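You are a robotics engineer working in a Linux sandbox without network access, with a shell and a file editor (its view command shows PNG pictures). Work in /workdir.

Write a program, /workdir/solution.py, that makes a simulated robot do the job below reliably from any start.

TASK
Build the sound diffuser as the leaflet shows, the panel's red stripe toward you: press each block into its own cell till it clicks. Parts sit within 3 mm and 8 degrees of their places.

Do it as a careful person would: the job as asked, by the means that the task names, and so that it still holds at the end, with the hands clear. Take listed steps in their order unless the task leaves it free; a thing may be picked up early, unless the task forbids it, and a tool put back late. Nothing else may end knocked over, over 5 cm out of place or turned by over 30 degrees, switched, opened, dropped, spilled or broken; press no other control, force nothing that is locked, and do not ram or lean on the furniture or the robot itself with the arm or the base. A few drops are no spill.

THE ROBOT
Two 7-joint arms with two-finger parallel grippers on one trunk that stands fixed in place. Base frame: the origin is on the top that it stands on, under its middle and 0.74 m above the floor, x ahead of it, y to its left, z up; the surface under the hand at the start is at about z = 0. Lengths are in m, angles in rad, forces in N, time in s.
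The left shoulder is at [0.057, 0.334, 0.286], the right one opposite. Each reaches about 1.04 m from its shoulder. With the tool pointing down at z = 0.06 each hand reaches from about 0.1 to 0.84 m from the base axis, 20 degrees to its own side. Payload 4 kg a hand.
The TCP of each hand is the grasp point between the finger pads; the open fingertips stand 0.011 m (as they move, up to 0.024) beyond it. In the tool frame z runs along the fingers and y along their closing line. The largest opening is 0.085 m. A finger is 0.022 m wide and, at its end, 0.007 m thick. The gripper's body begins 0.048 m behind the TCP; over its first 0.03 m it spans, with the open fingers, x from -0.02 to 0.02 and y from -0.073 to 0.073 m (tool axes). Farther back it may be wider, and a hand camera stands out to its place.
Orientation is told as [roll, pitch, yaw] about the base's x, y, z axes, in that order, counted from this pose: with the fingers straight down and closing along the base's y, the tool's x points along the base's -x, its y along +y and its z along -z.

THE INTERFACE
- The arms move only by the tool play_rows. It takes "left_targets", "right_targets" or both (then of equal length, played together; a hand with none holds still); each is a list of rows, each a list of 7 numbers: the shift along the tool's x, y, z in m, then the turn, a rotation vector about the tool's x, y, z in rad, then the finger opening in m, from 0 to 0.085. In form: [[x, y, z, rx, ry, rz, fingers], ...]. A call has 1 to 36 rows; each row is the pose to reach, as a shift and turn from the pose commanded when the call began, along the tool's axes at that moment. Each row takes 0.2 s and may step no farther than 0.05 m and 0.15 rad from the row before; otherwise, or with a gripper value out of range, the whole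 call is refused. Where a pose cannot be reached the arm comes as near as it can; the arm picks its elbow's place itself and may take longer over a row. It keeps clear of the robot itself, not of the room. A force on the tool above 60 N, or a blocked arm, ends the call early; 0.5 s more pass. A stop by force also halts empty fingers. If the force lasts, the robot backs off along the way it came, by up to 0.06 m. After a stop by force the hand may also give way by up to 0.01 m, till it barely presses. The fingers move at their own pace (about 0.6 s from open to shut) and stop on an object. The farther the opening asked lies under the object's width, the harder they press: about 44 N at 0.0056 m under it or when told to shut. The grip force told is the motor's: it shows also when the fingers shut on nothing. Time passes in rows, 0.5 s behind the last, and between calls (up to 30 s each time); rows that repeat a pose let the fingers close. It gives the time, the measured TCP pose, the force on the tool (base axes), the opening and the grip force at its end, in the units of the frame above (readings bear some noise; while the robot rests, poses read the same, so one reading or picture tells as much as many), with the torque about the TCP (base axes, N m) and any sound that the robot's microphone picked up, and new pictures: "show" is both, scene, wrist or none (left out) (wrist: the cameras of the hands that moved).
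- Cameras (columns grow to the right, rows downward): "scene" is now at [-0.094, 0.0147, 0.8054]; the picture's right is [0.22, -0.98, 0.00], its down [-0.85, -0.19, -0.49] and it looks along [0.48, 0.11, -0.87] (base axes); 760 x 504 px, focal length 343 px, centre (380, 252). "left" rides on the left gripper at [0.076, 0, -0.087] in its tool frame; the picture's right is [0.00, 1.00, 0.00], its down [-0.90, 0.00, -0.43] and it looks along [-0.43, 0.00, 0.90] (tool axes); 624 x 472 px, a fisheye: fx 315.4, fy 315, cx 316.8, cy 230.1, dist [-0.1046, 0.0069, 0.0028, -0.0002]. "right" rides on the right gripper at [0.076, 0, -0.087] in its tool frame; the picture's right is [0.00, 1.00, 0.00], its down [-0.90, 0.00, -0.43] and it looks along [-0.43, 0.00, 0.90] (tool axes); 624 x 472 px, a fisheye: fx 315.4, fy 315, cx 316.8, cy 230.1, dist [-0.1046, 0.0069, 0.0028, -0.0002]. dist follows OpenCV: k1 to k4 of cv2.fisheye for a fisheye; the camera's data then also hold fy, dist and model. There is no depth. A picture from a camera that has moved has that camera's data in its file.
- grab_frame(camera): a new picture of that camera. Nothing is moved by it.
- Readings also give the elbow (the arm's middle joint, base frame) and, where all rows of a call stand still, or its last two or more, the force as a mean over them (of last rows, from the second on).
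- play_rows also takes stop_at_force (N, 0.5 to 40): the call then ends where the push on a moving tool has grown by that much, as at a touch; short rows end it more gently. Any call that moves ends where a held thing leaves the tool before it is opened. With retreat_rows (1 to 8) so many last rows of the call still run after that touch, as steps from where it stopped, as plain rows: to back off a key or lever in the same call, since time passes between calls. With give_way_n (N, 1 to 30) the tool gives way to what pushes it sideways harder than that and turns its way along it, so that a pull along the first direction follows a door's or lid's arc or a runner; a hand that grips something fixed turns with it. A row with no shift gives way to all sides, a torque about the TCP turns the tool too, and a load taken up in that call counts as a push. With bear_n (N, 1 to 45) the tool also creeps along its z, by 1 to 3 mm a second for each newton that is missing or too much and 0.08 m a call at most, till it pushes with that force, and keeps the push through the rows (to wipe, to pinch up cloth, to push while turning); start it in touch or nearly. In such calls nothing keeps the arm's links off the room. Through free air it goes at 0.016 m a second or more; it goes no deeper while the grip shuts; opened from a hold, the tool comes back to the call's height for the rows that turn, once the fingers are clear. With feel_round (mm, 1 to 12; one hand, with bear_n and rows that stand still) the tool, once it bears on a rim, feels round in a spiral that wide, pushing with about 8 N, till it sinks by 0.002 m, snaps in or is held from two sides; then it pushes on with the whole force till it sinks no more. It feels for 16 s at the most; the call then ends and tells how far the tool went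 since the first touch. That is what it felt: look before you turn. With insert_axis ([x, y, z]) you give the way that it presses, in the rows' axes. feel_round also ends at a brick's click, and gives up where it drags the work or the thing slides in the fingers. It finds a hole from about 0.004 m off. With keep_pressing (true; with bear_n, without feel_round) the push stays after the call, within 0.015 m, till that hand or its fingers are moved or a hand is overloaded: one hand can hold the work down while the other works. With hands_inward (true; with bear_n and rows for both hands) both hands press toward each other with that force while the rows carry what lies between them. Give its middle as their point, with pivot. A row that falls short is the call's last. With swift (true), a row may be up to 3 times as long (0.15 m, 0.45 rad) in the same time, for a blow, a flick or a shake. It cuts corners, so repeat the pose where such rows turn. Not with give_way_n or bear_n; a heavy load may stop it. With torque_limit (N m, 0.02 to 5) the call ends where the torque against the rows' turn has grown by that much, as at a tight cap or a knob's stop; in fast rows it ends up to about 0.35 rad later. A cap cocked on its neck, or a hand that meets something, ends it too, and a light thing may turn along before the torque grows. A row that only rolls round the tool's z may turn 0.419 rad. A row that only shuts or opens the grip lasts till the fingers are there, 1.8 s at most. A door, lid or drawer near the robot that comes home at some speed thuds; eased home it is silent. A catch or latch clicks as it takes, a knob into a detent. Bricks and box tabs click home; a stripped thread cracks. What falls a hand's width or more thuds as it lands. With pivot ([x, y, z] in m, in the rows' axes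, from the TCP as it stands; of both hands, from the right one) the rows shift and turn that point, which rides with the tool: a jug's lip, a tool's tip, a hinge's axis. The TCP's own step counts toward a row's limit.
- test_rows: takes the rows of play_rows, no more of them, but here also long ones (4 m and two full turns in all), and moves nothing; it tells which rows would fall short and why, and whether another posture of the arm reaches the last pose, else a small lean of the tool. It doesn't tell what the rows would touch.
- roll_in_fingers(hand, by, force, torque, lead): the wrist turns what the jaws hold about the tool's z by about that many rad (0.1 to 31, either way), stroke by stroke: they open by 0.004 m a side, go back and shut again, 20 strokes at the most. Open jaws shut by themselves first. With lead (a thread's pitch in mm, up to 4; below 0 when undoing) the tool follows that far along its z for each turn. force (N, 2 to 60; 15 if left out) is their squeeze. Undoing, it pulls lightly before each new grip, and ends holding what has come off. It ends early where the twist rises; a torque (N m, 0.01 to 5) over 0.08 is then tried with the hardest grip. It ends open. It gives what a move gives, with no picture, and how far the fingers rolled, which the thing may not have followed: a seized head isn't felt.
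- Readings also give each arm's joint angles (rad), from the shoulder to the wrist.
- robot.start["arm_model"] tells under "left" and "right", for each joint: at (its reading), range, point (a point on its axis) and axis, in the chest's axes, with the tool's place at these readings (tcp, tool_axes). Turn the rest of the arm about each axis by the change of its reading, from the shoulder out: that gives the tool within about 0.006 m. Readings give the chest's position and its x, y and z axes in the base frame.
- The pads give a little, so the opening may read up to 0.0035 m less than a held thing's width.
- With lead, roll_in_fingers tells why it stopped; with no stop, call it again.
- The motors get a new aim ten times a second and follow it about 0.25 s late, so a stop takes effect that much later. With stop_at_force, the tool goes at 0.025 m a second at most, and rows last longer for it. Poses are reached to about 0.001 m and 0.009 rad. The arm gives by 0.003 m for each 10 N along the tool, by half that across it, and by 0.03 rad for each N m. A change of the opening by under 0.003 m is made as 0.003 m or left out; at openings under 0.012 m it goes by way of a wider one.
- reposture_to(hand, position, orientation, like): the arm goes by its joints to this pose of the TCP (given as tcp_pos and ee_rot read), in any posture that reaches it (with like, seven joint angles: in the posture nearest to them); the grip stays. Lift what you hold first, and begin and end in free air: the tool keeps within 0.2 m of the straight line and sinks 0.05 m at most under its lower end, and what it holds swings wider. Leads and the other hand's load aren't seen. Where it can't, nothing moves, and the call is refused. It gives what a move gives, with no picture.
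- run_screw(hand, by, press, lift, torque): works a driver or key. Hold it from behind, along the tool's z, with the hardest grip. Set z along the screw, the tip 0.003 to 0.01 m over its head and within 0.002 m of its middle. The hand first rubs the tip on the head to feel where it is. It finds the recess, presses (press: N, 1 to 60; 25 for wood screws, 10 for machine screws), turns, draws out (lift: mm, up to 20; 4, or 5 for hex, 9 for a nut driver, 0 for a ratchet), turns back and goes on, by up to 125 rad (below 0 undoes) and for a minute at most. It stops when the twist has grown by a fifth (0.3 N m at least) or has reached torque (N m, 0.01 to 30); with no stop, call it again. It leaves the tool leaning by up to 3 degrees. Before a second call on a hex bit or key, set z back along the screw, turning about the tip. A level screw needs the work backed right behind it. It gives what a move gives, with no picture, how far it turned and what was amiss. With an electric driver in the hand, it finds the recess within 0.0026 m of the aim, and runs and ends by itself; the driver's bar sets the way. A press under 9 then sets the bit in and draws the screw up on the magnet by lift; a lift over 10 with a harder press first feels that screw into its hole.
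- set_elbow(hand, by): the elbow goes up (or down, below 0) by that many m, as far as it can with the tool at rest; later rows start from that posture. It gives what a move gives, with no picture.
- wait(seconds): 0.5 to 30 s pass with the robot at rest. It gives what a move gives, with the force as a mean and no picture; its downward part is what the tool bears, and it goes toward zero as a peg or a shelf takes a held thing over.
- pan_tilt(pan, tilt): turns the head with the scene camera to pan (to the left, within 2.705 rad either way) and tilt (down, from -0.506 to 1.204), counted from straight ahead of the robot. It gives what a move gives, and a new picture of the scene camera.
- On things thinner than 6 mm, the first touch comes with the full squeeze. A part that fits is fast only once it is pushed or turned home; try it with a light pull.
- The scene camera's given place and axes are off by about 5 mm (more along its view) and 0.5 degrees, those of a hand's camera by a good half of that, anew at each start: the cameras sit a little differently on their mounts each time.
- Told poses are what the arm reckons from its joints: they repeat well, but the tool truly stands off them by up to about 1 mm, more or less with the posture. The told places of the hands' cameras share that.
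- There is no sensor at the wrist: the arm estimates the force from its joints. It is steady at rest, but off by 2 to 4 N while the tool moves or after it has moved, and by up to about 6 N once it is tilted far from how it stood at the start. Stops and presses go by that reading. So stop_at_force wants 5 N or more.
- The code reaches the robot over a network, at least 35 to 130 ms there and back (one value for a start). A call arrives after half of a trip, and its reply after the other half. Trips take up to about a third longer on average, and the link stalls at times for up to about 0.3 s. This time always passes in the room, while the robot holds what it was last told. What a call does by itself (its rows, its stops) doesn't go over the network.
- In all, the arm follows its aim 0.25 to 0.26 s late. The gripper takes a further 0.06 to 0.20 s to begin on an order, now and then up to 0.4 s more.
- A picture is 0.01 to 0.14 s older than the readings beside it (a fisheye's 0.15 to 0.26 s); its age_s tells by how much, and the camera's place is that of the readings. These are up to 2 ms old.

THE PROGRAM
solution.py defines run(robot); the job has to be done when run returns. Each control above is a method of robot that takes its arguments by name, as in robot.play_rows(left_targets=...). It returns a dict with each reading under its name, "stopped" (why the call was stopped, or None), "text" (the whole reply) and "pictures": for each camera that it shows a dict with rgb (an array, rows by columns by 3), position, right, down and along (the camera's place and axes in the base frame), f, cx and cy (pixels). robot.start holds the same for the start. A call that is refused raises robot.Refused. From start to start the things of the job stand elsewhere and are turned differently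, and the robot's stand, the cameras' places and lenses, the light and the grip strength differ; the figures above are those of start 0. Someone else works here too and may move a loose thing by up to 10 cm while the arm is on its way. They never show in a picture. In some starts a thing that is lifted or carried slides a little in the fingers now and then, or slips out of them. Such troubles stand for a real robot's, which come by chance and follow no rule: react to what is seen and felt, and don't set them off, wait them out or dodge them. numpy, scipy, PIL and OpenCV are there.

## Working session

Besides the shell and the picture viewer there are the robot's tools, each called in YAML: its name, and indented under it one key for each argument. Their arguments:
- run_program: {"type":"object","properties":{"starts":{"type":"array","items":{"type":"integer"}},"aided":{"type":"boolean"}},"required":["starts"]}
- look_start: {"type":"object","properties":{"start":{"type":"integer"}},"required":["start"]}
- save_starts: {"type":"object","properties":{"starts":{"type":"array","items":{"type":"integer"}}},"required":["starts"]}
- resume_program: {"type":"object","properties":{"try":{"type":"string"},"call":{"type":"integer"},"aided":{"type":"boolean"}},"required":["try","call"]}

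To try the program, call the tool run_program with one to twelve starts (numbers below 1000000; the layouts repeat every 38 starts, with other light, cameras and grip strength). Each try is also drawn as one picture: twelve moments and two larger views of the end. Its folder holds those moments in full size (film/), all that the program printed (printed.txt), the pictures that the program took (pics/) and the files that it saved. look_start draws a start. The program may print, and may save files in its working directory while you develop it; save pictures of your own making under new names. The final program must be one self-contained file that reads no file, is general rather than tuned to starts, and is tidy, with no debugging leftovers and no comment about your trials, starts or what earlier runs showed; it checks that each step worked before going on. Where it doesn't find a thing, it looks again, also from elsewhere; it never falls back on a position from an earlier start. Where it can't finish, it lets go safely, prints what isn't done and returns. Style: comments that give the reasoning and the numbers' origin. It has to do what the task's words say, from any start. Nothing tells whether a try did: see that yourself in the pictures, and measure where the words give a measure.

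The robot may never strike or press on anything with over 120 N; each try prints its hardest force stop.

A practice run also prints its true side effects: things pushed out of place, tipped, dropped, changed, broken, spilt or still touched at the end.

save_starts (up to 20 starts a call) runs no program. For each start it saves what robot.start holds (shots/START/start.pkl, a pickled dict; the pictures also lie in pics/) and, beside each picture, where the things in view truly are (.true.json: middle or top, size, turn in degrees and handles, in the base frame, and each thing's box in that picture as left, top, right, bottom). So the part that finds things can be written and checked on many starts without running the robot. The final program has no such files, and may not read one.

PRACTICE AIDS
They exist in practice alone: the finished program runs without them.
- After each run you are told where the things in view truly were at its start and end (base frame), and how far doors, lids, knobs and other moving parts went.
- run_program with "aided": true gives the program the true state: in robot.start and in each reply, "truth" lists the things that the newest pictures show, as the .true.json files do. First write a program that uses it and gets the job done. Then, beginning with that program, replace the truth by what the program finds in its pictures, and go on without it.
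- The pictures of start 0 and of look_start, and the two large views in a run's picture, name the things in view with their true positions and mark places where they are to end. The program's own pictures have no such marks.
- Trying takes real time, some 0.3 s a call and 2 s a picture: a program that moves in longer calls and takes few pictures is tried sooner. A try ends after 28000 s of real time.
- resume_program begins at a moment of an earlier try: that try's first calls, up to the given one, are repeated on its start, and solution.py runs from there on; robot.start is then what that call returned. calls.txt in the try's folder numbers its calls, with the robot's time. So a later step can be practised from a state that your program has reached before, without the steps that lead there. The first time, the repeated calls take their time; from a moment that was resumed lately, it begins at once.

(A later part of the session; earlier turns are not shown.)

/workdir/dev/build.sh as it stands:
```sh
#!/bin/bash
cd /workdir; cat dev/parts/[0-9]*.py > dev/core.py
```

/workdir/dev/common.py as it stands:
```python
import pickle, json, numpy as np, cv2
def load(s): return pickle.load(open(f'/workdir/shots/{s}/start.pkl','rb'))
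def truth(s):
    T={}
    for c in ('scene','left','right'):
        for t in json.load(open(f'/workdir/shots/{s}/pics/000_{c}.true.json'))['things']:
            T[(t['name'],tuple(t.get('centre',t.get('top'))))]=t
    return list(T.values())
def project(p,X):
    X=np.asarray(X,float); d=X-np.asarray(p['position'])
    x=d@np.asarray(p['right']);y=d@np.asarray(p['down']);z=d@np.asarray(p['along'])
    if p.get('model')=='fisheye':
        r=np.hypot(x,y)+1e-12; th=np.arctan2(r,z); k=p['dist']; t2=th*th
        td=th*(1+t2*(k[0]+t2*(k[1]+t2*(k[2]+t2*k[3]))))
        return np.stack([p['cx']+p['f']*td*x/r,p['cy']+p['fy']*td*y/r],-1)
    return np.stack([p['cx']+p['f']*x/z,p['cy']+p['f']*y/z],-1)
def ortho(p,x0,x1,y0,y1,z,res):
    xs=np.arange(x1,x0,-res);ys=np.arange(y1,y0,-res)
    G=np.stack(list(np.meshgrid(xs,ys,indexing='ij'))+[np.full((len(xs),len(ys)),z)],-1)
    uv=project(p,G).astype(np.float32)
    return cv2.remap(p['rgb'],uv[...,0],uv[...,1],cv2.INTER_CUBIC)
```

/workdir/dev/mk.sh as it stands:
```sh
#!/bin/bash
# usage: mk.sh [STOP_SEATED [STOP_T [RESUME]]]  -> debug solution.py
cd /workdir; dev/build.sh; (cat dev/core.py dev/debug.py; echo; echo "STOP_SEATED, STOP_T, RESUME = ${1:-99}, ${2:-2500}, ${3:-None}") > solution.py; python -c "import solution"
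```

```bash
cd /workdir/dev; cat parts/50_leaflet.py parts/60_bench.py parts/70_plan.py
```

```text
# ---------------------------------------------------------------- the leaflet
# The leaflet is an A3 sheet on a stand. Its own axes: origin in the middle of the "from above"
# diagram, x to the reader's right, y up the sheet. Measured on the rectified sheet:
SHEET = [-0.335, 0.085, -0.065, 0.232]
SHEET_LEAN, DIAGRAM_Z = 0.48, 0.060
DIAGRAM_PITCH, DIAGRAM_HALF = 0.023, np.array([0.0635, 0.0525])
DIAGRAM_CELLS = grid((np.arange(COLS) - (COLS - 1) / 2) * DIAGRAM_PITCH,
                     ((ROWS - 1) / 2 - np.arange(ROWS)) * DIAGRAM_PITCH, 0.0)
# The printed colours: red and blue against green, and green against the paper, as logarithms.
INKS = {"white": (0.06, -0.11, -0.18), "yellow": (0.26, -0.81, -0.43), "teal": (-0.49, -0.04, -0.70),
        "brown": (0.30, -0.18, -1.15), None: (0.26, -0.42, -0.65)}


def sheet_axes(x):
    """The sheet's axes for rows of x, y, z, yaw, lean; at yaw 0 it faces +y."""
    return rot(UP * x[:, 3, None]) @ rot(np.eye(3)[0] * x[:, 4, None]) @ np.array([[-1.0, 0, 0], [0, 0, 1], [0, 1, 0]])


def diagram_score(view, x, reach):
    """How well the diagram shows at these poses, whatever its plan: a dark frame on pale paper,
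    and cells that are plain inside and differ from their neighbours. Colours are compared at
    reach to either side of each border, so a long reach finds it from farther off."""
    R = sheet_axes(x)
    see = lambda points: view.at(x[:, None, :3] + points.reshape(-1, 3) @ R.transpose(0, 2, 1))
    differ = lambda a, b: np.minimum(np.linalg.norm(a[0] - b[0], axis=-1), 0.5) * (np.minimum(a[1], b[1]) > 0.9)
    score, middles = 0.0, DIAGRAM_CELLS.reshape(-1, 3)
    for axis, cells in enumerate((DIAGRAM_CELLS[:, :-1], DIAGRAM_CELLS[1:])):
        way = np.eye(3)[axis]
        before, after = (see(cells + way * (DIAGRAM_PITCH / 2 + s * reach)) for s in (-1, 1))
        low, high = (see(middles + way * s * (DIAGRAM_PITCH / 2 - reach)) for s in (-1, 1))
        score = score + differ(before, after).mean(1) - differ(low, high).mean(1)
        for side in (-1, 1):
            edge = way * side * DIAGRAM_HALF[axis] + np.outer(np.linspace(-0.045, 0.045, 7), np.eye(3)[1 - axis])
            frame, paper = (see(edge + way * side * s * reach / 2) for s in (-1, 1))
            score = score + 0.25 * (np.clip(paper[0][..., 2] - frame[0][..., 2], -0.5, 1.2)
                                    * (np.minimum(paper[1], frame[1]) > 0.9)).mean(1)
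    return score


def find_leaflet(views, panel):
    """The sheet's pose, or None. The diagram is sought where teal and yellow show close together."""
    facing, best = flat_numbers(panel)[2], (0.0, None)
    places = grid(np.arange(0.1, 1.0, 0.004), np.arange(-0.45, 0.45, 0.004), DIAGRAM_Z)
    for view in views:
        log, free = view.at(places)
        near = [cv2.dilate(np.uint8((view.looks(c, log) > 0) & (free > 0.9)), np.ones((15, 15))) > 0
                for c in ("teal", "yellow")]
        spots = places[near[0] & near[1]][::2]
        x = np.array([[*spot, facing + yaw, SHEET_LEAN] for spot in spots for yaw in np.arange(-0.4, 0.41, 0.16)])
        if not len(x):
            continue
        rough = np.concatenate([diagram_score(view, part, 0.006) for part in np.array_split(x, len(x) // 2000 + 1)])
        for start in x[np.argsort(-rough)[:3]]:
            fine, score = search(lambda y: diagram_score(view, y, 0.003), start, [0.003, 0.003, 1e-4, 0.06, 0.01])
            if score > best[0]:
                best = (score, fine)
    return Pose(best[1][:3], sheet_axes(best[1][None])[0]) if best[0] > 1.0 else None


def read_plan(view, sheet):
    """The colour that belongs in each cell, or None unless this view shows every cell clearly
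    and the colours add up to the parts list."""
    steps = np.linspace(-0.005, 0.005, 5)
    log, free = view.at(sheet.apply(DIAGRAM_CELLS.reshape(-1, 1, 3) + grid(steps, steps, 0.0).reshape(-1, 3)))
    margin = grid(np.array([-1, 1]) * (DIAGRAM_HALF[0] + 0.006), np.linspace(-0.05, 0.05, 11), 0.0)
    paper = view.at(sheet.apply(margin.reshape(-1, 3)))[0]
    red, green, blue = (np.median(log, 1) - np.median(paper[paper[:, 1] >= np.median(paper[:, 1])], 0)).T
    seen = np.c_[red - green, blue - green, green]
    # Shade changes the brightness most, so that counts half.
    misses = np.linalg.norm((seen[:, None] - np.array(list(INKS.values()))) * [1, 1, 0.5], axis=2)
    colours = [list(INKS)[i] for i in misses.argmin(1)]
    if free.min() < 0.9 or any(colours.count(c) != n for c, n in COUNT.items()):
        return None
    return {divmod(i, COLS): colour for i, colour in enumerate(colours) if colour}


# ---------------------------------------------------------------- what is on the bench
# The robot's own stand, and the bench's back board, as the hand cameras show them.
STAND = Boxes.spans([[-0.055, 0.055, -0.055, 0.055, 0.0, 0.045],    # the mast's foot
                     [-0.075, 0.080, -0.032, 0.032, 0.045, 0.115],  # its plate
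                     [-0.075, 0.020, -0.028, 0.028, 0.115, 0.400],  # its pole, which leans back
                     [-0.130, -0.015, -0.040, 0.040, 0.400, 0.850],
                     [0.005, 0.110, 0.282, 0.386, 0.0, 0.250],      # the arms' feet
                     [0.005, 0.110, -0.386, -0.282, 0.0, 0.250],
                     [-0.400, 1.100, -0.460, -0.385, 0.0, 0.140]])
# Till they have been seen, the hand keeps out of wherever the blocks and the leaflet may be.
UNSEEN = Boxes.spans([[-1.0, 1.5, -1.0, 1.0, -0.1, 0.12]])
UNSEEN_LEAFLET = Boxes.spans([[0.42, 1.1, -0.45, -0.22, 0.0, 0.275], [0.42, 1.1, -0.22, -0.15, 0.0, 0.12]])
# Survey views of the left and the right hand: x, y, z, yaw, pitch. They overlap, and the last
# ones face the leaflet's side of the bench.
SURVEY = ([(0.74, 0.09, 0.23, 3.14, 0.40), (0.48, 0.16, 0.26, 3.14, 0.30), (0.30, 0.15, 0.26, 3.14, 0.0),
           (0.14, 0.10, 0.26, 0.0, 0.25)],
          [(0.14, -0.10, 0.26, 0.0, 0.25), (0.40, -0.08, 0.26, 0.0, 0.1), (0.62, -0.04, 0.26, 0.0, 0.0)])
BENCH_X, BENCH_Y = (-0.08, 0.98), (-0.37, 0.41)  # where a block can be


class Bench:
    """The panel, the leaflet and the blocks, as last seen."""

    def __init__(self, panel):
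        self.panel, self.sheet = panel, None
        self.loose, self.seated = [], {}  # Blocks; the colour in each finished cell

    def ground(self, panel_top=PANEL_TOP):
        """The board and the panel on it."""
        (bx, by), (px, py) = BOARD_HALF, PANEL_HALF
        return Boxes.spans([[-bx, bx, -by, by, 0, BOARD_TOP], [-px, px, -py, py, 0, panel_top]]).at(self.panel)

    def fixtures(self):
        """The robot's stand, and the leaflet with the stand behind it."""
        return Boxes.join([STAND] + [Boxes.spans([SHEET + [-0.06, 0.002]]).at(s) for s in [self.sheet] if s])

    def blocks(self):
        return self.loose + [Block(colour, self.panel @ cell_pose(cell, colour)) for cell, colour in self.seated.items()]

    def complete(self, colour):
        return list(self.seated.values()).count(colour) == COUNT[colour]

    def block_boxes(self, without=None):
        return Boxes.join(b.box() for b in self.blocks() if b is not without)

    def obstacles(self, without=None):
        """All that the hand has to keep off: also the bench's top and the cleats round the panel."""
        px, py = PANEL_HALF + 0.014
        low = Boxes.spans([[-1, 1, -1, 1, -0.1, 0], [-px, px, -0.065, 0.065, 0, 0.02], [-0.065, 0.065, -py, py, 0, 0.02]])
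        return Boxes.join([low.at(self.panel), self.ground(), self.fixtures(), self.block_boxes(without)])

    def over_panel(self, point, margin=0.0):
        return bool((np.abs(self.panel.inv().apply(point)[:2]) < PANEL_HALF + margin).all())

    def patch(self, view, block):
        """The block's surroundings, without other blocks that are nearer or of its colour."""
        far = lambda b: np.linalg.norm(b.pose.p - view.pose.p)
        others = [b.box(0.001) for b in self.blocks()
                  if b is not block and (b.colour == block.colour or far(b) < far(block))]
        return Patch(view, block.colour, block.pose.p, Boxes.join([self.fixtures(), view.arms] + others))

    def measure(self, views, block, reach):
        """Fit the block's pose in the two nearest views that show it. Tells whether it is there."""
        views = [v for v in views if v.shows(block.box()) > 0.6]
        views = sorted(views, key=lambda v: np.linalg.norm(block.pose.p - v.pose.p))[:2]
        if not views:
            return False
        patches = [self.patch(view, block) for view in views]
        others = [b.box(-0.003) for b in self.blocks() if b is not block]
        # On the panel a block may rest on the walls or stand in a cell.
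        tops = [PANEL_TOP, CELL_FLOOR + 0.001] if self.over_panel(block.pose.p) else [PANEL_TOP]
        fits = [fit_resting(patches, Boxes.join([self.ground(top)] + others), block.pose, reach) for top in tops]
        scores = [np.mean([patch.score(pose.p[None], pose.R[None]) for patch in patches]) for pose in fits]
        before, block.pose = block.pose, fits[int(np.argmax(scores))]
        block.heading *= np.round(before.R[:, 2] @ block.pose.R[:, 2])  # forgotten if it has fallen over
        seen, block.sure = max(patch.support(block) for patch in patches)
        block.seen_from = np.linalg.norm(block.pose.p - views[0].pose.p) / max(seen, 0.1)
        on_bench = BENCH_X[0] < block.pose.p[0] < BENCH_X[1] and BENCH_Y[0] < block.pose.p[1] < BENCH_Y[1]
        return on_bench and seen > 0.4 and block.sure > 1 and max(scores) > 0.5 * seen

    def update(self, views):
        """Forget the blocks that these views show to be gone, measure anew those that they show
        well, and add those that are new."""
        self.loose[:] = [block for block in self.loose if not self.complete(block.colour)]
        for block in list(self.loose):
            view = min(views, key=lambda v: np.linalg.norm(block.pose.p - v.pose.p) / (v.shows(block.box()) + 0.01))
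            distance = np.linalg.norm(block.pose.p - view.pose.p)
            if distance > 0.42 or view.shows(block.box()) < 0.7:
                continue
            seen, sure = self.patch(view, block).support(block)
            if seen > 0.7 and (sure < 1 or distance / seen < max(0.26, block.seen_from)):
                if not self.measure(views, block, 0.004):
                    self.loose.remove(block)
        found = [block for view in views for block in self.discover(view, views)]
        for block in found:  # once more, now that its neighbours are known
            if not self.measure(views, block, 0.004):
                self.loose.remove(block)

    def discover(self, view, views):
        """Add the blocks that explain patches of colour not yet accounted for; gives the new ones."""
        pixel, new = 0.002, []
        xs, ys = (np.arange(max(low, c - 0.36), min(high, c + 0.36), pixel)
                  for (low, high), c in zip((BENCH_X, BENCH_Y), view.pose.p))
        if not len(xs) or not len(ys):
            return new
        places = grid(xs, ys, 0.0)
        log, free = view.at(places)
        for colour in (c for c in reversed(LENGTH) if not self.complete(c)):  # the tall ones hide the most
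            blob = (view.looks(colour, log, pixel, free) > 0.05) & (free > 0.9)
            blob = cv2.morphologyEx(np.uint8(blob), cv2.MORPH_CLOSE, np.ones((3, 3))) > 0
            known = Boxes.join([self.fixtures(), view.arms] + [b.box(0.004) for b in self.blocks()])
            blob[blob] = ~known.hide(view.pose.p, places[blob])
            for _ in range(8):
                depth = cv2.distanceTransform(np.pad(np.uint8(blob), 1), cv2.DIST_L2, 3)[1:-1, 1:-1]
                if depth.max() * pixel < 0.011:  # thinner than a block seen past another
                    break
                apart = np.linalg.norm(places - places[np.unravel_index(depth.argmax(), depth.shape)], axis=2)
                middle = places[(depth > depth.max() / 2) & (apart < LENGTH[colour] / 2)].mean(0)
                height = 0.06 if self.over_panel(middle) else 0.03
                block = Block(colour, Pose(middle + (view.pose.p - middle) * height / view.pose.p[2], np.eye(3)))
                blob &= apart > 0.02
                if self.measure(views, block, 0.012):
                    blob[blob] = ~block.box(0.004).hide(view.pose.p, places[blob])
                    self.loose.append(block)
                    new.append(block)
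        return new


# ---------------------------------------------------------------- planning
HOVER, LIFT = 0.10, 0.07     # the hand looks from so far back along its fingers, and lifts so far
REACH = (0.27, 0.715)        # from shoulder to wrist, with the elbow off both its ends
STEEPEST = np.radians(62)    # the most that the hand leans; flatter, its housing meets the bench
SQUEEZE = 0.008              # the opening asked lies so far under a block's width: the full grip

# Skewed grasps, for blocks that are hemmed in or lie crosswise at the end of the reach.
SKEWS = [(roll, yaw) for roll in (0.0, 0.22, -0.22, 0.44, -0.44) for yaw in (0.0, 0.3, -0.3, 0.55, -0.55)][1:]

Grasp = namedtuple("Grasp", "cost handlings block pose width opening")


def backed(pose, distance=HOVER):
    return pose.shifted(-pose.R[:, 2] * distance)


def hand_room(poses, opening, width, obstacles):
    """For each pose, the clearance that the hand has on its way in or out along its fingers, with
    the fingers at that opening and at the block's width. Parts behind the fingers are told 5 mm
    less than they have, as they are placed less surely."""
    hand, back = hand_boxes(opening), UP * HOVER / 2
    parts = Boxes.join([Boxes(hand.c - back, hand.R, hand.h + back), hand_boxes(width).pick(PADS)])
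    gaps = parts.at(*poses).gaps(obstacles, 0.02).reshape(len(poses), -1)
    gaps[:, [i for i in range(len(hand.c)) if i not in PADS]] -= 0.005
    return gaps.min(1)


def strain(arm, pose):
    """A cost for a wrist near the ends of its reach at the pose, backed off from it or lifted;
    infinite beyond them."""
    far = [np.linalg.norm(backed(p, WRIST).p - arm.shoulder) for p in (pose, backed(pose), pose.shifted(UP * LIFT))]
    if min(far) < REACH[0] or max(far) > REACH[1]:
        return np.inf
    return 15 * (max(0, REACH[0] + 0.06 - min(far)) + max(0, max(far) - REACH[1] + 0.05))


def effort(arm, pose):
    """A cost for the way to the pose; it also keeps an arm to its own side."""
    return np.linalg.norm(pose.p - arm.pose.p) + 0.15 * angle(pose.R, arm.pose.R) + 3 * max(0, -arm.side * pose.p[1] - 0.08)


def handlings(block, pose, width):
    """How often the block, once taken at this pose, has yet to be set down before it can go into its
    cell, and a cost for how awkward that is. One held by its head goes straight in; one held aslant
    by its head is first stood up; one held otherwise is first laid down in the open; one held
    straight by its foot has to be taken again aslant before it can be laid down."""
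    hand = hand_boxes(width).at(pose).corners() - block.pose.p
    facing = -pose.R[:, 2] @ block.pose.R  # how squarely each pair of faces looks toward the hand
    standing = abs(block.pose.R[2, 2]) > 0.7

    def awkward(axis):
        """The cost of setting it down on the far one of these faces; the hand must stay over that face."""
        over = (hand @ block.pose.R[:, axis] * np.sign(facing[axis])).min() + block.half[axis]
        slant = np.arccos(min(1.0, abs(facing[axis])))
        return slant + 30 * max(0, 0.025 - over) if slant < STEEPEST and over > 0.005 else np.inf

    if not block.foot_toward(-pose.R[:, 2]):
        if abs(facing[2]) > 0.9999 and np.abs(pose.inv().apply(block.pose.p)[:2]).max() < 1e-4:
            return 0, 0.0
        if awkward(2) < np.inf:
            return 1, awkward(2)
    lying = min(awkward(0), awkward(1)) if standing else 0.0
    return (2, lying) if lying < np.inf else (3, 0.0)


def grasps(block, obstacles, skews=((0.0, 0.0),)):
    """Ways to take the block, the best for each direction of the hand. skews: by how much the jaws
    are rolled and yawed off the block's faces; the pads turn it square as they shut."""
    found = []
    for axis, (roll, yaw) in itertools.product(range(3), skews):
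        width, across = 2 * block.half[axis], block.pose.R[:, axis]
        if abs(across[2]) > 0.72 or width > 0.06:
            continue
        top, end = sorted((k for k in range(3) if k != axis), key=lambda k: -abs(block.pose.R[2, k]))
        up = block.pose.R[:, top] * np.sign(block.pose.R[2, top])
        along = np.cross(across, up)
        skew = rot(along * roll + up * yaw)
        # The fingertips go 21 mm down its sides, which keeps them 4 mm over a seated block of
        # the next lower colour; on a white one 14 mm, which keeps them 4 mm over the panel.
        depth = min(0.021, 2 * block.half[top] - 0.016)
        span = min(block.half[end] - 0.014, 0.03)
        options = []
        for lean, flip in itertools.product(np.radians(np.arange(-60, 61, 15)), (1, -1)):
            z = -up * np.cos(lean) - along * np.sin(lean)
            R = np.stack([np.cross(flip * across, z), flip * across, z], 1)
            if -(skew @ z)[2] < np.cos(STEEPEST):
                continue
            for shift in np.linspace(-span, span, 3 + 2 * (span > 0.01)):
                pads = block.pose.p + along * shift + up * (block.half[top] - depth + 0.011 * np.cos(lean))
                square, pose = (backed(Pose(pads, axes), pad_reach(width)) for axes in (R, skew @ R))
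                count, cost = handlings(block, square, width)
                cost += 3 * count + 0.5 * abs(lean) + 15 * abs(shift) + 5 * abs(roll) + 3 * abs(yaw)
                options.append(((lean, flip), Grasp(cost, count, block, pose, width, OPEN)))
        poses, best = [grasp.pose for _, grasp in options], {}
        for slack in (0.012, 0.022, 0.034, 0.047)[:4 if roll or yaw else 2] if poses else ():
            opening = min(OPEN, width + slack)
            rooms = hand_room(poses, opening, width, obstacles)
            owns = hand_boxes(opening).at(*poses).gaps(block.box()).reshape(len(poses), -1).min(1)
            for (way, grasp), room, own in zip(options, rooms, owns):
                cost = grasp.cost + 200 * max(0, 0.012 - room) + 120 * max(0, 0.011 - own)
                if room > 0.002 and own > 0.003 and (way not in best or cost < best[way].cost):
                    best[way] = grasp._replace(cost=cost, opening=opening)
        found += best.values()
    return found


def load_boxes(arm):
    """The hand and what it holds, in the tool's axes."""
    return Boxes.join([hand_boxes(arm.width), arm.held.box()] if arm.held else [hand_boxes(OPEN), hand_boxes(arm.width)])


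def arm_follows(arm, q, poses, obstacles):
    """The joint angles after the path, or None if the arm cannot follow it with its links clear."""
    result = arm.follow(q, poses)
    if result is None:
        return None
    shoulder, elbow, wrist = np.moveaxis(result[1], 1, 0)
    links = Boxes.bars(np.vstack([(shoulder + elbow) / 2, elbow]), np.vstack([elbow, wrist]), LINK_RADIUS)
    return result[0] if links.gaps(obstacles).min() > 0.01 else None


def route(arm, goal, then, obstacles):
    """A clear path to the goal from which the arm can go on through the poses in then, or None.
    The lowest is taken, so that a block that slips has not far to fall."""
    start, parts = arm.pose, load_boxes(arm)
    room = lambda poses: parts.at(*poses).gaps(obstacles).reshape(len(poses), -1).min(1)
    at_ends = room([start, goal])
    if at_ends[1] < 0.003:
        return None
    middle = np.array([0.38, 0.15 * arm.side, 0.28])  # the arm is at ease there at any yaw
    then = [pose for a, b in zip([goal] + then, then) for pose in line(a, b)]
    makeshift = None
    for by_middle, turns in itertools.product((False, True), (0, 1)):
        plain = line(start, goal, turns=turns)
        if by_middle:
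            via = Pose(middle, plain[len(plain) // 2].R)
            plain = line(start, via) + line(via, goal)
        misses = 0
        for height, slope in [(0, 0)] + list(itertools.product((0.17, 0.21, 0.26, 0.32), (1.0, 1e6))):
            path = [start]
            for pose in [start] + plain + [goal]:
                top = min(height, *(end.p[2] + slope * (np.linalg.norm(pose.p[:2] - end.p[:2]) + 1e-5) for end in (start, goal)))
                path += line(path[-1], pose.shifted(UP * max(0, top - pose.p[2])))
            path = path[2:] + line(path[-1], goal)
            # 2 cm of room are wanted, less only near an end that has less.
            from_ends = np.linalg.norm(np.array([pose.p for pose in path])[:, None] - [start.p, goal.p], axis=2)
            if (room(path) < np.minimum(0.02, (at_ends - 0.003 + 0.15 * from_ends).min(1))).any():
                continue
            q = arm_follows(arm, arm.q, path + then, obstacles)
            if q is not None and not arm.awkward(q):
                return path
            makeshift = makeshift or (path if q is not None else None)
            misses += 1
            if misses == 2:
                break
    return makeshift


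def open_spots(bench, obstacles):
    """Level places on the bench or the board with their room: the distance to the nearest thing."""
    spots = grid(np.arange(0.12, 0.72, 0.02), np.arange(-0.32, 0.35, 0.02), 0.0).reshape(-1, 3)
    off_board = (np.abs(bench.panel.inv().apply(spots)[:, :2]) - BOARD_HALF).max(1)
    spots[:, 2] = np.where(off_board < 0, BOARD_TOP, 0.0)
    tall = obstacles.pick(obstacles.corners()[..., 2].max(1) > BOARD_TOP + 0.005)
    posts = Boxes.bars(spots, spots + UP * 0.15, 0.0)
    return spots, posts.gaps(tall, 0.12), np.abs(off_board)


def set_down_poses(arm, bench, obstacles):
    """Tool poses for setting the held block down in the open, the best first: on its foot if the
    hand's lean allows it, else lying, and so that it can be taken again in a better way."""
    block, (spots, room, off_edge) = arm.held, open_spots(bench, obstacles)
    found = []
    for axis, left in enumerate((1, 1, 2 if block.foot_toward(-UP) else 0)):  # the handlings left after it
        down = block.pose.R[:, axis] * np.sign(block.pose.R[2, axis])
        if down[2] < np.cos(STEEPEST + 0.1):
            continue
        level = rot(swing(arm.pose.R @ down, -UP)) @ arm.pose.R
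        radius = np.linalg.norm(np.delete(block.half, axis))
        # It has to be taken again from above, which this arm does best 0.35 to 0.6 m from its shoulder.
        far = np.linalg.norm((spots - arm.shoulder)[:, :2], axis=1)
        costs = (np.linalg.norm(spots - arm.pose.p, axis=1) + np.linalg.norm(spots - bench.panel.p, axis=1)
                 + 20 * np.maximum(0, np.abs(far - 0.47) - 0.12) + 15 * np.maximum(0, radius + 0.06 - room))
        costs[(room < radius + 0.025) | (off_edge < radius + 0.015)] = np.inf
        chosen = []
        for i in np.argsort(costs)[:np.isfinite(costs).sum()]:
            if len(chosen) < 14 and all(np.linalg.norm(spots[i] - spots[j]) > 0.05 for j in chosen):
                chosen.append(i)
        options = [(costs[i], Pose(spots[i] + UP * block.half[axis] - R @ block.pose.p, R))
                   for i in chosen for R in rot(np.outer(np.arange(12) * np.pi / 6, UP)) @ level]
        clear = hand_room([pose for _, pose in options], OPEN, arm.width, obstacles) if options else []
        found += [(5 * left + cost + 60 * (0.015 - gap) + 0.3 * angle(pose.R, arm.pose.R) + strain(arm, pose), pose, left)
                  for (cost, pose), gap in zip(options, clear) if gap > 0.002 and strain(arm, pose) < np.inf]
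    makeshifts = []
    for _, pose, left in sorted(found, key=lambda f: f[0])[:80]:
        again = grasps(Block(block.colour, pose @ block.pose, block.heading), bench.obstacles())
        if any(g.handlings <= left and g.cost + strain(arm, g.pose) < 3 * left + 2.5 for g in again):
            yield pose
        else:
            makeshifts.append(pose)
    yield from makeshifts


def seat_pose(panel, cell, block, quarter):
    """The tool's pose with the held block seated in the cell, turned by so many quarter turns."""
    upright = Pose(block.pose.p, block.pose.R * ([1, 1, 1] if block.pose.R[2, 2] < 0 else [1, -1, -1]))
    return panel @ cell_pose(cell, block.colour) @ Pose(np.zeros(3), rot(UP * quarter * np.pi / 2)) @ upright.inv()


def held_by_head(block):
    """Whether the block stands foot first along the fingers, well centred and gripped deeply enough."""
    axis = block.pose.R[:, 2] * np.sign(block.pose.R[2, 2])
    head = block.pose.p - axis * block.half[2]
    return (axis[2] > np.cos(0.26) and abs(head[0]) < 0.009 and tip_reach(SIDE) - head[2] > 0.007
            and not block.foot_toward(-UP))
```

```bash
cd /workdir/dev; cat parts/80_job.py; cat debug.py
```

```text
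# ---------------------------------------------------------------- the job
GUARD = 9.0      # N; a touch. The force reading is off by up to 4 N while the arm moves.
GRIP_BEARS = 19.0  # N; a block clicks home at about 16 N and slides in a weak grip from about 22 N
PRESS = 32.0     # N; with the fingertips on its head
RELEASE = 0.052  # the opening that lets go of a block among its neighbours
CELL_DEPTH = PANEL_TOP - CELL_FLOOR
PARKING = np.array([0.32, 0.50, 0.32])  # the left hand's; high up and beside the bench
EASY = [-1.75, 0.55, -1.8, 1.8, 0.55, 1.45, 0.0]  # joints there: elbow up and out, all far from their ends


class Builder:
    def __init__(self, robot):
        self.robot, self.arms = robot, [Arm(robot, "left"), Arm(robot, "right")]
        self.bench, self.plan = None, {}
        self.parked, self.surveys = set(), 0
        self.vain = []  # tool poses at which a grasp has failed

    def other(self, arm):
        return self.arms[arm is self.arms[0]]

    # ------------------------------------------------------------ moving
    def obstacles(self, arm):
        parts = [self.bench.obstacles() if self.bench else STAND, *self.other(arm).boxes()]
        parts += [] if self.surveys else [UNSEEN]
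        parts += [] if self.bench and self.bench.sheet else [UNSEEN_LEAFLET]
        return Boxes.join(parts)

    def move(self, arm, poses, **options):
        """Play a path; a block in the fingers has to stay there. Tells whether the arm got through."""
        self.parked.discard(arm)
        stopped = arm.play(poses, **options)
        if arm.held and arm.width < arm.opening + SQUEEZE / 2:
            arm.held = None
            raise Failed("the block slipped out of the fingers")
        return arm.arrived and not stopped

    def travel(self, arm, poses, **options):
        if not self.move(arm, poses, **options):
            raise Failed(f"the {arm.name} arm was stopped on its way")

    def go(self, arm, choices):
        """Go to the first goal that has a route; choices are (goal, poses to follow later, label).
        Gives that label."""
        self.park(self.other(arm))
        arm.ease()
        obstacles = self.obstacles(arm)
        for goal, then, label in itertools.islice(choices, 40):
            path = route(arm, goal, then, obstacles)
            if path:
                self.travel(arm, path, opening=None if arm.held else OPEN, hold=1)
                return label
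        raise Failed(f"no way for the {arm.name} arm")

    def park(self, arm):
        """Take the arm out to its own side, where it hides nothing and is not in the other's way.
        Its elbow drifts as it works; there it has the room to take an easy posture again."""
        if arm in self.parked:
            return
        place, obstacles = PARKING * [1, arm.side, 1], self.obstacles(arm)
        goals = [Pose(place, tool(arm.side * yaw)) for yaw in (3.0, 2.3, 1.6, 3.9)]
        paths = (route(arm, goal, [], obstacles) for goal in sorted(goals, key=lambda g: angle(g.R, arm.pose.R)))
        path = next(filter(None, paths), None)
        self.travel(arm, path or line(arm.pose, Pose(np.r_[arm.pose.p[:2], place[2]], arm.pose.R)), opening=OPEN)
        if not path or arm.awkward(arm.q):
            arm.reposture(goals[0], EASY)
        arm.ease()
        self.parked.add(arm)

    # ------------------------------------------------------------ looking
    def picture(self, arm):
        held = [arm.held.box(0.006).at(arm.pose)] if arm.held else []
        view = View(self.robot.grab_frame(camera=arm.name)["pictures"][arm.name], arm,
                    Boxes.join([*self.other(arm).boxes(), arm.boxes()[0].pick([0])] + held))
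        if arm.camera_error is not None:
            view.mount(arm.camera_error)
        return view

    def pictures(self, arm, poses):
        """A view from each of the poses that the arm can get to."""
        views = []
        for pose in poses:
            try:
                self.go(arm, [(pose, [], None)])
                views.append(self.picture(arm))
            except Failed as error:
                print("View left out:", error)
        return views

    def find_panel(self):
        """The panel's rough pose, from the head camera."""
        for pan, tilt in ((0.0, 1.05), (0.3, 0.95), (-0.3, 1.15)):
            self.robot.pan_tilt(pan=pan, tilt=tilt)
            panel = find_panel(View(self.robot.grab_frame(camera="scene")["pictures"]["scene"]))
            if panel is not None:
                return panel
        raise Failed("the panel is not in sight")

    def calibrate(self, arm):
        """Find the hand camera's mounting error, and the panel's exact pose, from above the panel.
        Gives the views taken."""
        for height in (0.17, 0.20, 0.185):
            poses = [Pose(self.bench.panel.p + rot(UP * yaw) @ [ahead, 0, height], tool(yaw, 0.1))
                     for yaw, ahead in ((1.57 * arm.side, 0.03), (3.0 * arm.side, 0.07), (4.6 * arm.side, 0.03))]
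            views = self.pictures(arm, poses)
            if len(views) > 1:
                error, panel, miss = calibrate(views, self.bench.panel)
                if miss < 0.6:
                    arm.camera_error, self.bench.panel = error, panel
                    return views
        raise Failed("the panel's cells could not be measured")

    def survey(self):
        """Look over the whole bench; each further survey looks from other places, and closer."""
        shift = np.array([[0, 0, 0], [0.05, 0.06, -0.04], [-0.03, -0.07, -0.04]])[self.surveys % 3]
        views = []
        for arm, places in zip(self.arms, SURVEY):
            if arm.camera_error is None:
                views += self.calibrate(arm)
            views += self.pictures(arm, [Pose(np.array(p) + shift, tool(yaw, pitch)) for *p, yaw, pitch in places])
        self.read_leaflet(views)
        self.bench.update(views)
        self.surveys += 1

    def read_leaflet(self, views):
        sheet = find_leaflet(views, self.bench.panel)
        plan = sheet and next(filter(None, (read_plan(view, sheet) for view in views)), None)
        if plan:
            self.bench.sheet, self.plan = sheet, plan

    def check_load(self, arm):
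        """Look at how the block sits in the fingers, since it may have slid, and at what lies
        below. Gives the view."""
        view = self.picture(arm)
        arm.held.pose = fit_held(view, arm.pose, arm.held) or arm.held.pose
        arm.held.heading += heading_seen(view, Block(arm.held.colour, arm.pose @ arm.held.pose), Boxes.spans([]))
        view.arms = Boxes.join([view.arms, arm.held.box(0.006).at(arm.pose)])
        self.bench.update([view])
        return view

    # ------------------------------------------------------------ taking a block
    def choose_grasp(self, blocks, arms):
        """The best grasp that an arm can get to, as (arm, grasp), or None."""
        for skews in ([(0.0, 0.0)], SKEWS):
            options = []
            for grasp in (g for block in blocks for g in grasps(block, self.bench.obstacles(block), skews)):
                pose = grasp.pose
                tried = sum(1.5 + 4 * (angle(pose.R, R) < 0.2) for p, R in self.vain if np.linalg.norm(pose.p - p) < 0.03)
                for arm in arms:
                    cost = (grasp.cost + tried + strain(arm, pose) + 3 * max(0, 1.6 - grasp.block.sure)
                            + effort(arm, backed(pose)) + 0.8 * (arm in self.parked))
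                    if cost < np.inf:
                        options.append((cost, arm, grasp))
            for _, arm, grasp in sorted(options, key=lambda option: option[0])[:40]:
                other = self.other(arm)  # it will be parked by then
                obstacles = Boxes.join([self.bench.obstacles(), *other.boxes(None if other in self.parked else EASY)])
                if route(arm, backed(grasp.pose), [grasp.pose, grasp.pose.shifted(UP * LIFT)], obstacles):
                    return arm, grasp
        return None

    def fetch(self, colour):
        """Pick up a block that is in the way on the panel, else one of that colour or, if all
        are hemmed in, a neighbour. Gives the arm."""
        loose = self.bench.loose
        wanted = [b for b in loose if self.bench.over_panel(b.pose.p)] or [b for b in loose if b.colour == colour]
        near = [b for b in loose if b not in wanted and any(np.linalg.norm(b.pose.p - w.pose.p) < 0.13 for w in wanted)]
        choice = self.choose_grasp(wanted, self.arms) or self.choose_grasp(near, self.arms)
        # Look from just above it, since it may have been moved, and choose again.
        for _ in range(3):
            if choice is None:
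                break
            arm, grasp = choice
            self.vain.append(grasp.pose)
            self.go(arm, [(backed(grasp.pose), [grasp.pose, grasp.pose.shifted(UP * LIFT)], None)])
            view = self.picture(arm)
            self.bench.update([view])
            if grasp.block not in loose:
                raise Failed(f"the {grasp.block.colour} block is no longer there")
            grasp.block.heading += heading_seen(view, grasp.block, self.bench.block_boxes(grasp.block))
            self.vain.pop()
            choice = self.choose_grasp([grasp.block], [arm])
            if choice and np.linalg.norm(backed(choice[1].pose).p - arm.pose.p) < 0.04 \
                    and angle(choice[1].pose.R, arm.pose.R) < 0.45:
                self.take(*choice)
                return arm
        raise Failed(f"no {colour} block is in sight and in reach")

    def take(self, arm, grasp):
        block = grasp.block
        self.vain.append(grasp.pose)
        self.travel(arm, line(arm.pose, backed(grasp.pose)), opening=grasp.opening)
        self.move(arm, line(arm.pose, grasp.pose, 0.02), stop_at_force=GUARD)
        if np.linalg.norm(arm.pose.p - grasp.pose.p) > 0.004:
            raise Failed("the fingers touched something on their way down")
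        pose = arm.pose.inv() @ block.pose
        arm.play([], opening=grasp.width - SQUEEZE, hold=2)
        if abs(arm.width - grasp.width) > 0.003:
            raise Failed(f"the fingers did not shut on the {block.colour} block's faces")
        self.vain.pop()
        self.bench.loose.remove(block)
        # The pads have centred the block and turned it square to them.
        face = pose.R[:, np.abs(pose.R[1]).argmax()]
        square = rot(swing(face * np.sign(face[1]), np.eye(3)[1]))
        pads = UP * pad_reach(grasp.width)
        arm.held = Block(block.colour, Pose((square @ (pose.p - pads) + pads) * [1, 0, 1], square @ pose.R), block.heading)
        self.travel(arm, line(arm.pose, arm.pose.shifted(UP * LIFT), 0.02), hold=1)
        if grasp.handlings:
            self.check_load(arm)

    # ------------------------------------------------------------ placing it
    def let_go(self, arm, opening, away):
        arm.held = None
        arm.play([], opening=opening, hold=2)
        self.travel(arm, line(arm.pose, arm.pose.shifted(away), 0.025))

    def set_down(self, arm):
        """Set the held block down in the open."""
        for _ in range(4):
            poses = set_down_poses(arm, self.bench, self.obstacles(arm))
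            pose = self.go(arm, ((p.shifted(UP * LIFT), [p, backed(p)], p) for p in poses))
            target, upside_down = pose @ arm.held.pose, arm.held.foot_toward(-UP)
            self.check_load(arm)
            pose = target @ arm.held.pose.inv()
            if (hand_room([pose], OPEN, arm.width, self.obstacles(arm))[0] > 0 and angle(pose.R, arm.pose.R) < 0.3
                    and arm.held.foot_toward(-UP) == upside_down
                    and arm.held.box(0.01).at(pose).gaps(self.bench.block_boxes())[0] > 0):
                self.travel(arm, line(arm.pose, pose.shifted(UP * 0.012), 0.025))
                self.move(arm, line(arm.pose, pose.shifted(-UP * 0.008), 0.0025), stop_at_force=GUARD - 2)
                self.bench.loose.append(Block(arm.held.colour, target, arm.held.heading))
                return self.let_go(arm, OPEN, -arm.pose.R[:, 2] * HOVER)
        raise Failed("no place to set the block down")

    def insert(self, arm, cells):
        """Press the held block into one of the cells till it clicks."""
        block, bench = arm.held, self.bench
        # The block's foot passes 15 mm over the tallest seated block.
        rise = UP * (max([CELL_DEPTH] + [LENGTH[c] for c in bench.seated.values()]) + 0.015)

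        def fits(pose):
            return (held_by_head(block) and hand_room([pose], RELEASE, SIDE, self.obstacles(arm))[0] > 0
                    and block.box().at(pose).gaps(Boxes.join(b.box() for b in bench.loose))[0] > 0)

        for _ in range(3):
            ways = [(seat_pose(bench.panel, cell, block, quarter), (cell, quarter)) for cell in cells for quarter in range(4)]
            cell, quarter = self.go(arm, ((pose.shifted(rise), [pose], way) for pose, way
                                          in sorted(ways, key=lambda w: effort(arm, w[0])) if fits(pose)))
            # Block and panel are measured in the same picture, so the camera's errors largely cancel.
            view = self.check_load(arm)
            panel = fit_panel(view, bench.panel, Boxes.join([view.arms, bench.block_boxes()]))
            seat = seat_pose(panel, cell, block, quarter)
            if not held_by_head(block):
                return self.set_down(arm)
            if fits(seat) and self.lower_into(arm, seat, rise):
                placed = Block(block.colour, panel @ cell_pose(cell, block.colour))
                top = Pose(placed.pose.p + UP * block.half[2] - seat.R[:, 2] * tip_reach(0.0), seat.R)
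                try:
                    self.let_go(arm, RELEASE, UP * (top.p[2] + CELL_DEPTH + 0.008 - arm.pose.p[2]))
                    if not arm.clicked:
                        self.press_on_top(arm, top, placed)
                finally:
                    if arm.clicked:
                        bench.seated[cell] = block.colour
                    else:
                        bench.loose.append(placed)
                return self.travel(arm, line(arm.pose, top.shifted(UP * 0.04)))
            self.travel(arm, line(arm.pose, Pose(np.r_[arm.pose.p[:2], seat.p[2]] + rise, arm.pose.R), 0.02))
        raise Failed("the block did not go into its cell")

    def lower_into(self, arm, seat, rise):
        """Lower the held block into its cell and press it as hard as the grip bears. Tells whether
        it went in."""
        self.travel(arm, line(arm.pose, seat.shifted(rise)), hold=1)
        arm.clicked = False
        self.move(arm, line(arm.pose, seat.shifted(-UP * 0.003), 0.02), stop_at_force=GUARD)
        if 0.005 < arm.pose.p[2] - seat.p[2] < CELL_DEPTH + 0.005 and not arm.clicked:  # it stands on a wall
            self.move(arm, [], hold=5, bear_n=GUARD + 3, feel_round=4, insert_axis=(-UP @ arm.pose.R).tolist())
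        if arm.pose.p[2] - seat.p[2] < CELL_DEPTH - 0.004 and not arm.clicked:
            # The arm gives by 0.7 mm for each N.
            self.move(arm, line(arm.pose, arm.pose.shifted(-UP * 0.022), 0.002), stop_at_force=GRIP_BEARS)
        return arm.clicked or arm.pose.p[2] - seat.p[2] < 0.005

    def press_on_top(self, arm, top, block):
        """Press a block that stands in its cell with the shut fingertips till it clicks. top: the tool's
        pose with the fingertips on the seated block."""
        arm.play([], opening=0.0, hold=2)
        self.move(arm, line(arm.pose, top.shifted(UP * 0.005), 0.01), stop_at_force=GUARD)
        self.move(arm, line(arm.pose, top.shifted(-UP * 0.028), 0.002), stop_at_force=PRESS)
        if not arm.clicked:
            if abs(arm.pose.p[2] - top.p[2]) < 0.004:  # down on the cell's floor, yet no click
                block.heading = -6.0
            raise Failed("the block did not click" + (", so it is upside down" if block.heading else ""))

    # ------------------------------------------------------------ the whole job
    def free(self, arm):
        """Get the hand clear and empty after a step that failed."""
        if arm.held:
            self.move(arm, line(arm.pose, arm.pose.shifted(UP * max(0.0, 0.15 + LENGTH[arm.held.colour] - arm.pose.p[2])), 0.02))
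            self.check_load(arm)
            self.set_down(arm)
        elif arm.pose.p[2] < 0.15:
            arm.play([], opening=min(OPEN, arm.width + 0.015), hold=2)
            arm.play(line(arm.pose, backed(arm.pose), 0.02))

    def recover(self, failures):
        """Free the hand and look again: nearby, and everywhere if a block is missing or steps keep failing."""
        for arm in self.arms:
            if arm not in self.parked:
                self.free(arm)
                self.bench.update([self.picture(arm)])
                if failures > 1:
                    self.park(arm)
        if len(self.bench.blocks()) < sum(COUNT.values()) or failures % 3 == 0:
            self.survey()

    def empty_cells(self, colour):
        return [cell for cell, c in self.plan.items() if c == colour and cell not in self.bench.seated]

    def fill(self, colour):
        """One step of the leaflet: all blocks of a colour. A block takes up to three handlings; many
        more mean that it cannot be done."""
        failures, upset, rounds = 0, False, 0
        while cells := self.empty_cells(colour):
            rounds += 1
            if rounds > 24:
                raise Failed(f"a {colour} block cannot be placed")
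            try:
                if upset:
                    self.recover(failures)
                    upset = False
                for arm in self.arms:
                    if arm.awkward(arm.q):
                        self.park(arm)
                arm = self.fetch(colour)
                if arm.held.colour == colour and held_by_head(arm.held):
                    self.insert(arm, cells)
                else:
                    self.set_down(arm)
                if self.empty_cells(colour) != cells:
                    failures = rounds = 0
            except (Failed, self.robot.Refused) as error:
                print("Trying again:", error)
                failures, upset = failures + 1, True

    def build(self):
        for arm in self.arms[::-1]:
            self.park(arm)
        self.bench = Bench(self.find_panel())
        while self.surveys < 3 and not (self.plan and len(self.bench.loose) >= sum(COUNT.values())):
            self.survey()
        if not self.plan:
            raise Failed("the leaflet could not be read")
        for colour in LENGTH:
            self.fill(colour)

    def finish(self):
        """Leave the hands empty and clear, and tell what is not done."""
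        for arm in self.arms:
            try:
                self.free(arm)
                self.park(arm)
            except (Failed, self.robot.Refused) as error:
                print(f"The {arm.name} arm is not clear:", error)
        missing = {colour: n - list(self.bench.seated.values() if self.bench else []).count(colour) for colour, n in COUNT.items()}
        if any(missing.values()):
            print("Not done. Blocks still to press in:", {colour: n for colour, n in missing.items() if n})
        else:
            print("Done: every block is pressed home in its cell.")


def run(robot):
    builder = Builder(robot)
    try:
        builder.build()
    except (Failed, robot.Refused) as error:
        print("Stopped:", error)
    builder.finish()


# ================================================================ DEBUG (not in the final file)
import pickle as _pk, time as _time, traceback as _tb
np.set_printoptions(precision=1, suppress=True, linewidth=170)
_D = dict(calls=0, t=0.0, meta=[], states={}, truth=[], last=None)


class _Proxy:
    def __init__(s, r):
        s._r, s.start, s.Refused = r, r.start, r.Refused

    def __getattr__(s, k):
        f = getattr(s._r, k)

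        def g(**kw):
            try:
                r = f(**kw)
            except s.Refused as e:
                print('   REFUSED', k, e)
                raise
            _D['calls'] += 1; _D['t'] = r.get('t', _D['t']); _D['last'] = r
            if k == 'grab_frame':
                _D['truth'] = r.get('truth') or []; _D['pic'] = r['pictures'][kw['camera']]
            if r.get('stopped') or r.get('heard') or k == 'reposture_to' or 'feel_round' in kw:
                n = 'left' if 'left_targets' in kw or kw.get('hand') == 'left' else 'right'
                _log('  ', k.replace('play_rows', ''), n[0], 'feel' if 'feel_round' in kw else kw.get('stop_at_force', ''), np.array(r[n + '_tcp_pos']) * 1e3,
                     'F', np.array(r[n + '_ft_force']), 'w %.1f g %.0f' % (r[n + '_gripper_width'] * 1e3, r[n + '_grip_force']), r.get('heard') or '', str(r.get('stopped')).split('): ')[-1].replace('the force on the tool changed', 'touch')[:60])
            return r
        return g


def _log(*a):
    print('[%d %.0f]' % (_D['calls'], _D['t']), *a, flush=True)


def _err(colour, p):
    T = [np.array(t['centre']) for t in _D['truth'] if colour in t['name'] and 'centre' in t]
    return (p - min(T, key=lambda c: np.linalg.norm(c - p))) * 1e3 if T else None


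def _tilt(colour, p):
    T = [t for t in _D['truth'] if colour in t['name'] and np.linalg.norm(p - t['centre']) < 0.015]
    return 'tilt %d' % T[0]['tilt'] if T else ''


def _state(s):
    b = s.bench
    return dict(panel=b and tuple(b.panel), sheet=b and b.sheet and tuple(b.sheet), seated=b and dict(b.seated),
                loose=b and [(k.colour, tuple(k.pose), (k.seen_from, k.heading, k.sure)) for k in b.loose], plan=dict(s.plan), surveys=s.surveys,
                parked=[a.name for a in s.parked], vain=[tuple(v) for v in s.vain],
                arms=[dict(pose=tuple(a.pose), q=a.q, width=a.width, opening=a.opening, err=a.camera_error,
                           held=a.held and (a.held.colour, tuple(a.held.pose))) for a in s.arms])


def _dump():
    _pk.dump(dict(meta=_D['meta'], states=_D['states'], model=_D['model']), open('dbg.pkl', 'wb'))


class _Stop(Exception):
    pass


_B = Builder


class Builder(_B):
    def picture(s, arm):
        v = super().picture(arm)
        _D['meta'].append(dict(call=_D['calls'], arm=arm.name, lens=v.lens, jpg=cv2.imencode('.png', _D['pic']['rgb'])[1], truth=_D['truth'], state=_state(s), tag=_D.get('tag')))
        return v

    def calibrate(s, arm):
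        _D['tag'] = 'calib'; v = super().calibrate(arm); _D['tag'] = 'survey'
        _log('calibrated', arm.name, arm.camera_error * 1e3, flat_numbers(s.bench.panel) * [1e3, 1e3, 57.3]); return v

    def survey(s):
        _D['tag'] = 'survey'; super().survey()
        _log('survey', s.surveys, 'plan', bool(s.plan), [sum(b.colour == c for b in s.bench.blocks()) for c in COUNT], 'cpu %.0f' % _time.process_time())

    def fetch(s, colour):
        _D['states'][_D['calls']] = _state(s); _D['tag'] = 'hover'
        if len(_D['states']) % 4 == 0: _dump()
        if len(s.bench.seated) >= STOP_SEATED or _D['t'] > STOP_T: raise _Stop()
        _log('fetch', colour, [sum(b.colour == c for b in s.bench.blocks()) for c in COUNT])
        return super().fetch(colour)

    def take(s, arm, g):
        _log(' take', arm.name, g.block.colour, g.block.pose.p * 1e3, 'err', _err(g.block.colour, g.block.pose.p), 'h%d cost %.1f sure %.1f head %.1f lean %.0f' % (g.handlings, g.cost, g.block.sure, -g.block.heading * np.sign(g.block.pose.R[:, 2] @ g.pose.R[:, 2]), np.degrees(np.arccos(-g.pose.R[2, 2]))))
        super().take(arm, g)

    def check_load(s, arm):
        before = arm.held.pose; _D['tag'] = 'load'
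        v = super().check_load(arm); p = arm.held.pose
        _log('  load', 'FIT NONE' if p is before else '', 'shift', (p.p - before.p) * 1e3, 'turn %.1f' % np.degrees(angle(p.R, before.R)), 'err', _err(arm.held.colour, (arm.pose @ p).p), 'w %.1f' % (arm.width * 1e3), 'head %.1f' % (-arm.held.heading * np.sign(p.R[2, 2])), _tilt(arm.held.colour, (arm.pose @ p).p))
        return v

    def lower_into(s, arm, seat, rise):
        r = super().lower_into(arm, seat, rise)
        _log('  lowered', r, 'click', arm.clicked, 'off seat', (arm.pose.p - seat.p) * 1e3, 'block at', (seat @ arm.held.pose).p * 1e3)
        return r

    def set_down(s, arm):
        super().set_down(arm); b = s.bench.loose[-1]
        _log(' set down', b.pose.p * 1e3, 'up' if abs(b.pose.R[2, 2]) > .7 else 'lying')


def run(robot):
    st = None
    if RESUME:
        d = _pk.load(open('/workdir/runs/%s/dbg.pkl' % RESUME[0], 'rb')); st = d['states'][RESUME[1]]
        robot.start['arm_model'] = d['model']; _D['calls'] = RESUME[1]
    _D['model'] = robot.start['arm_model']
    b = Builder(_Proxy(robot))
    try:
        if st:
            b.bench = Bench(Pose(*st['panel'])); b.bench.sheet = Pose(*st['sheet']); b.bench.seated = st['seated']
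            for c, p, f in st['loose']:
                b.bench.loose.append(Block(c, Pose(*p))); k = b.bench.loose[-1]; k.seen_from, k.heading, k.sure = f
            b.plan, b.surveys, b.vain = st['plan'], st['surveys'], [Pose(*v) for v in st['vain']]
            b.parked = {a for a in b.arms if a.name in st['parked']}
            for a, x in zip(b.arms, st['arms']): a.camera_error, a.opening = x['err'], x['opening']
            for colour in LENGTH: b.fill(colour)
        else:
            b.build()
    except (Failed, robot.Refused) as e:
        print('Stopped:', e)
    except _Stop:
        print('debug stop')
    except Exception:
        print(_tb.format_exc()[-1500:])
    _dump()
    b.finish()
    _log('end; cpu %.0f' % _time.process_time())
```

```bash
cd /workdir/dev; pkill -f mklay38; ./mk.sh; cat mklay38.py
```

```text
from dbgio import *
import common
L={}
for s in range(38):
    st=common.load(s); R=type('R',(),dict(start=st)); arms={n:Arm(R,n) for n in('left','right')}
    cover=Boxes.join([b for a in arms.values() for b in a.boxes()])
    V=[View(st['pictures']['scene'],None,cover)]+[View(st['pictures'][n],arms[n]) for n in arms]
    B=Bench(flat_pose(.42,-.01,0)); rng=np.random.default_rng(s)
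    B.sheet=find_leaflet(V,B.panel)
    sh=B.sheet if B.sheet and abs(B.sheet.p[1]+.22)<.04 else Pose(np.array([.6,-.22,.06]),sheet_axes(np.array([[0,0,0,0,.48]]))[0])
    B.sheet=sh
    T=[t for t in common.truth(s) if 'block' in t['name']]
    B.loose=[Block(t['name'].split()[0],Pose(np.array(t['centre']),np.eye(3) if t['tilt']<45 else LYING)) for t in T]
    for b,t in zip(B.loose,T):
        if t['tilt']==0: b.pose=Pose(b.pose.p,rot(UP*np.radians(t['yaw']))); continue
    for _ in range(2):
      for b,t in zip(B.loose,T):
        if t['tilt']==0: continue
        B.measure(V,b,.004); b.pose=Pose(np.array(t['centre']),b.pose.R)
        if (abs(b.pose.R[2,2])>.7)!=(t['tilt']<45): b.pose=Pose(b.pose.p,rot(UP*rng.uniform(0,6))@(np.eye(3) if t['tilt']<45 else LYING))
    L[s]=(tuple(B.panel),tuple(sh),[(b.colour,tuple(b.pose)) for b in B.loose])
    print(s,len(T),sorted({t['tilt'] for t in T if t['tilt']>100}),end='; ',flush=True)
pickle.dump(L,open('layouts38.pkl','wb'))
```

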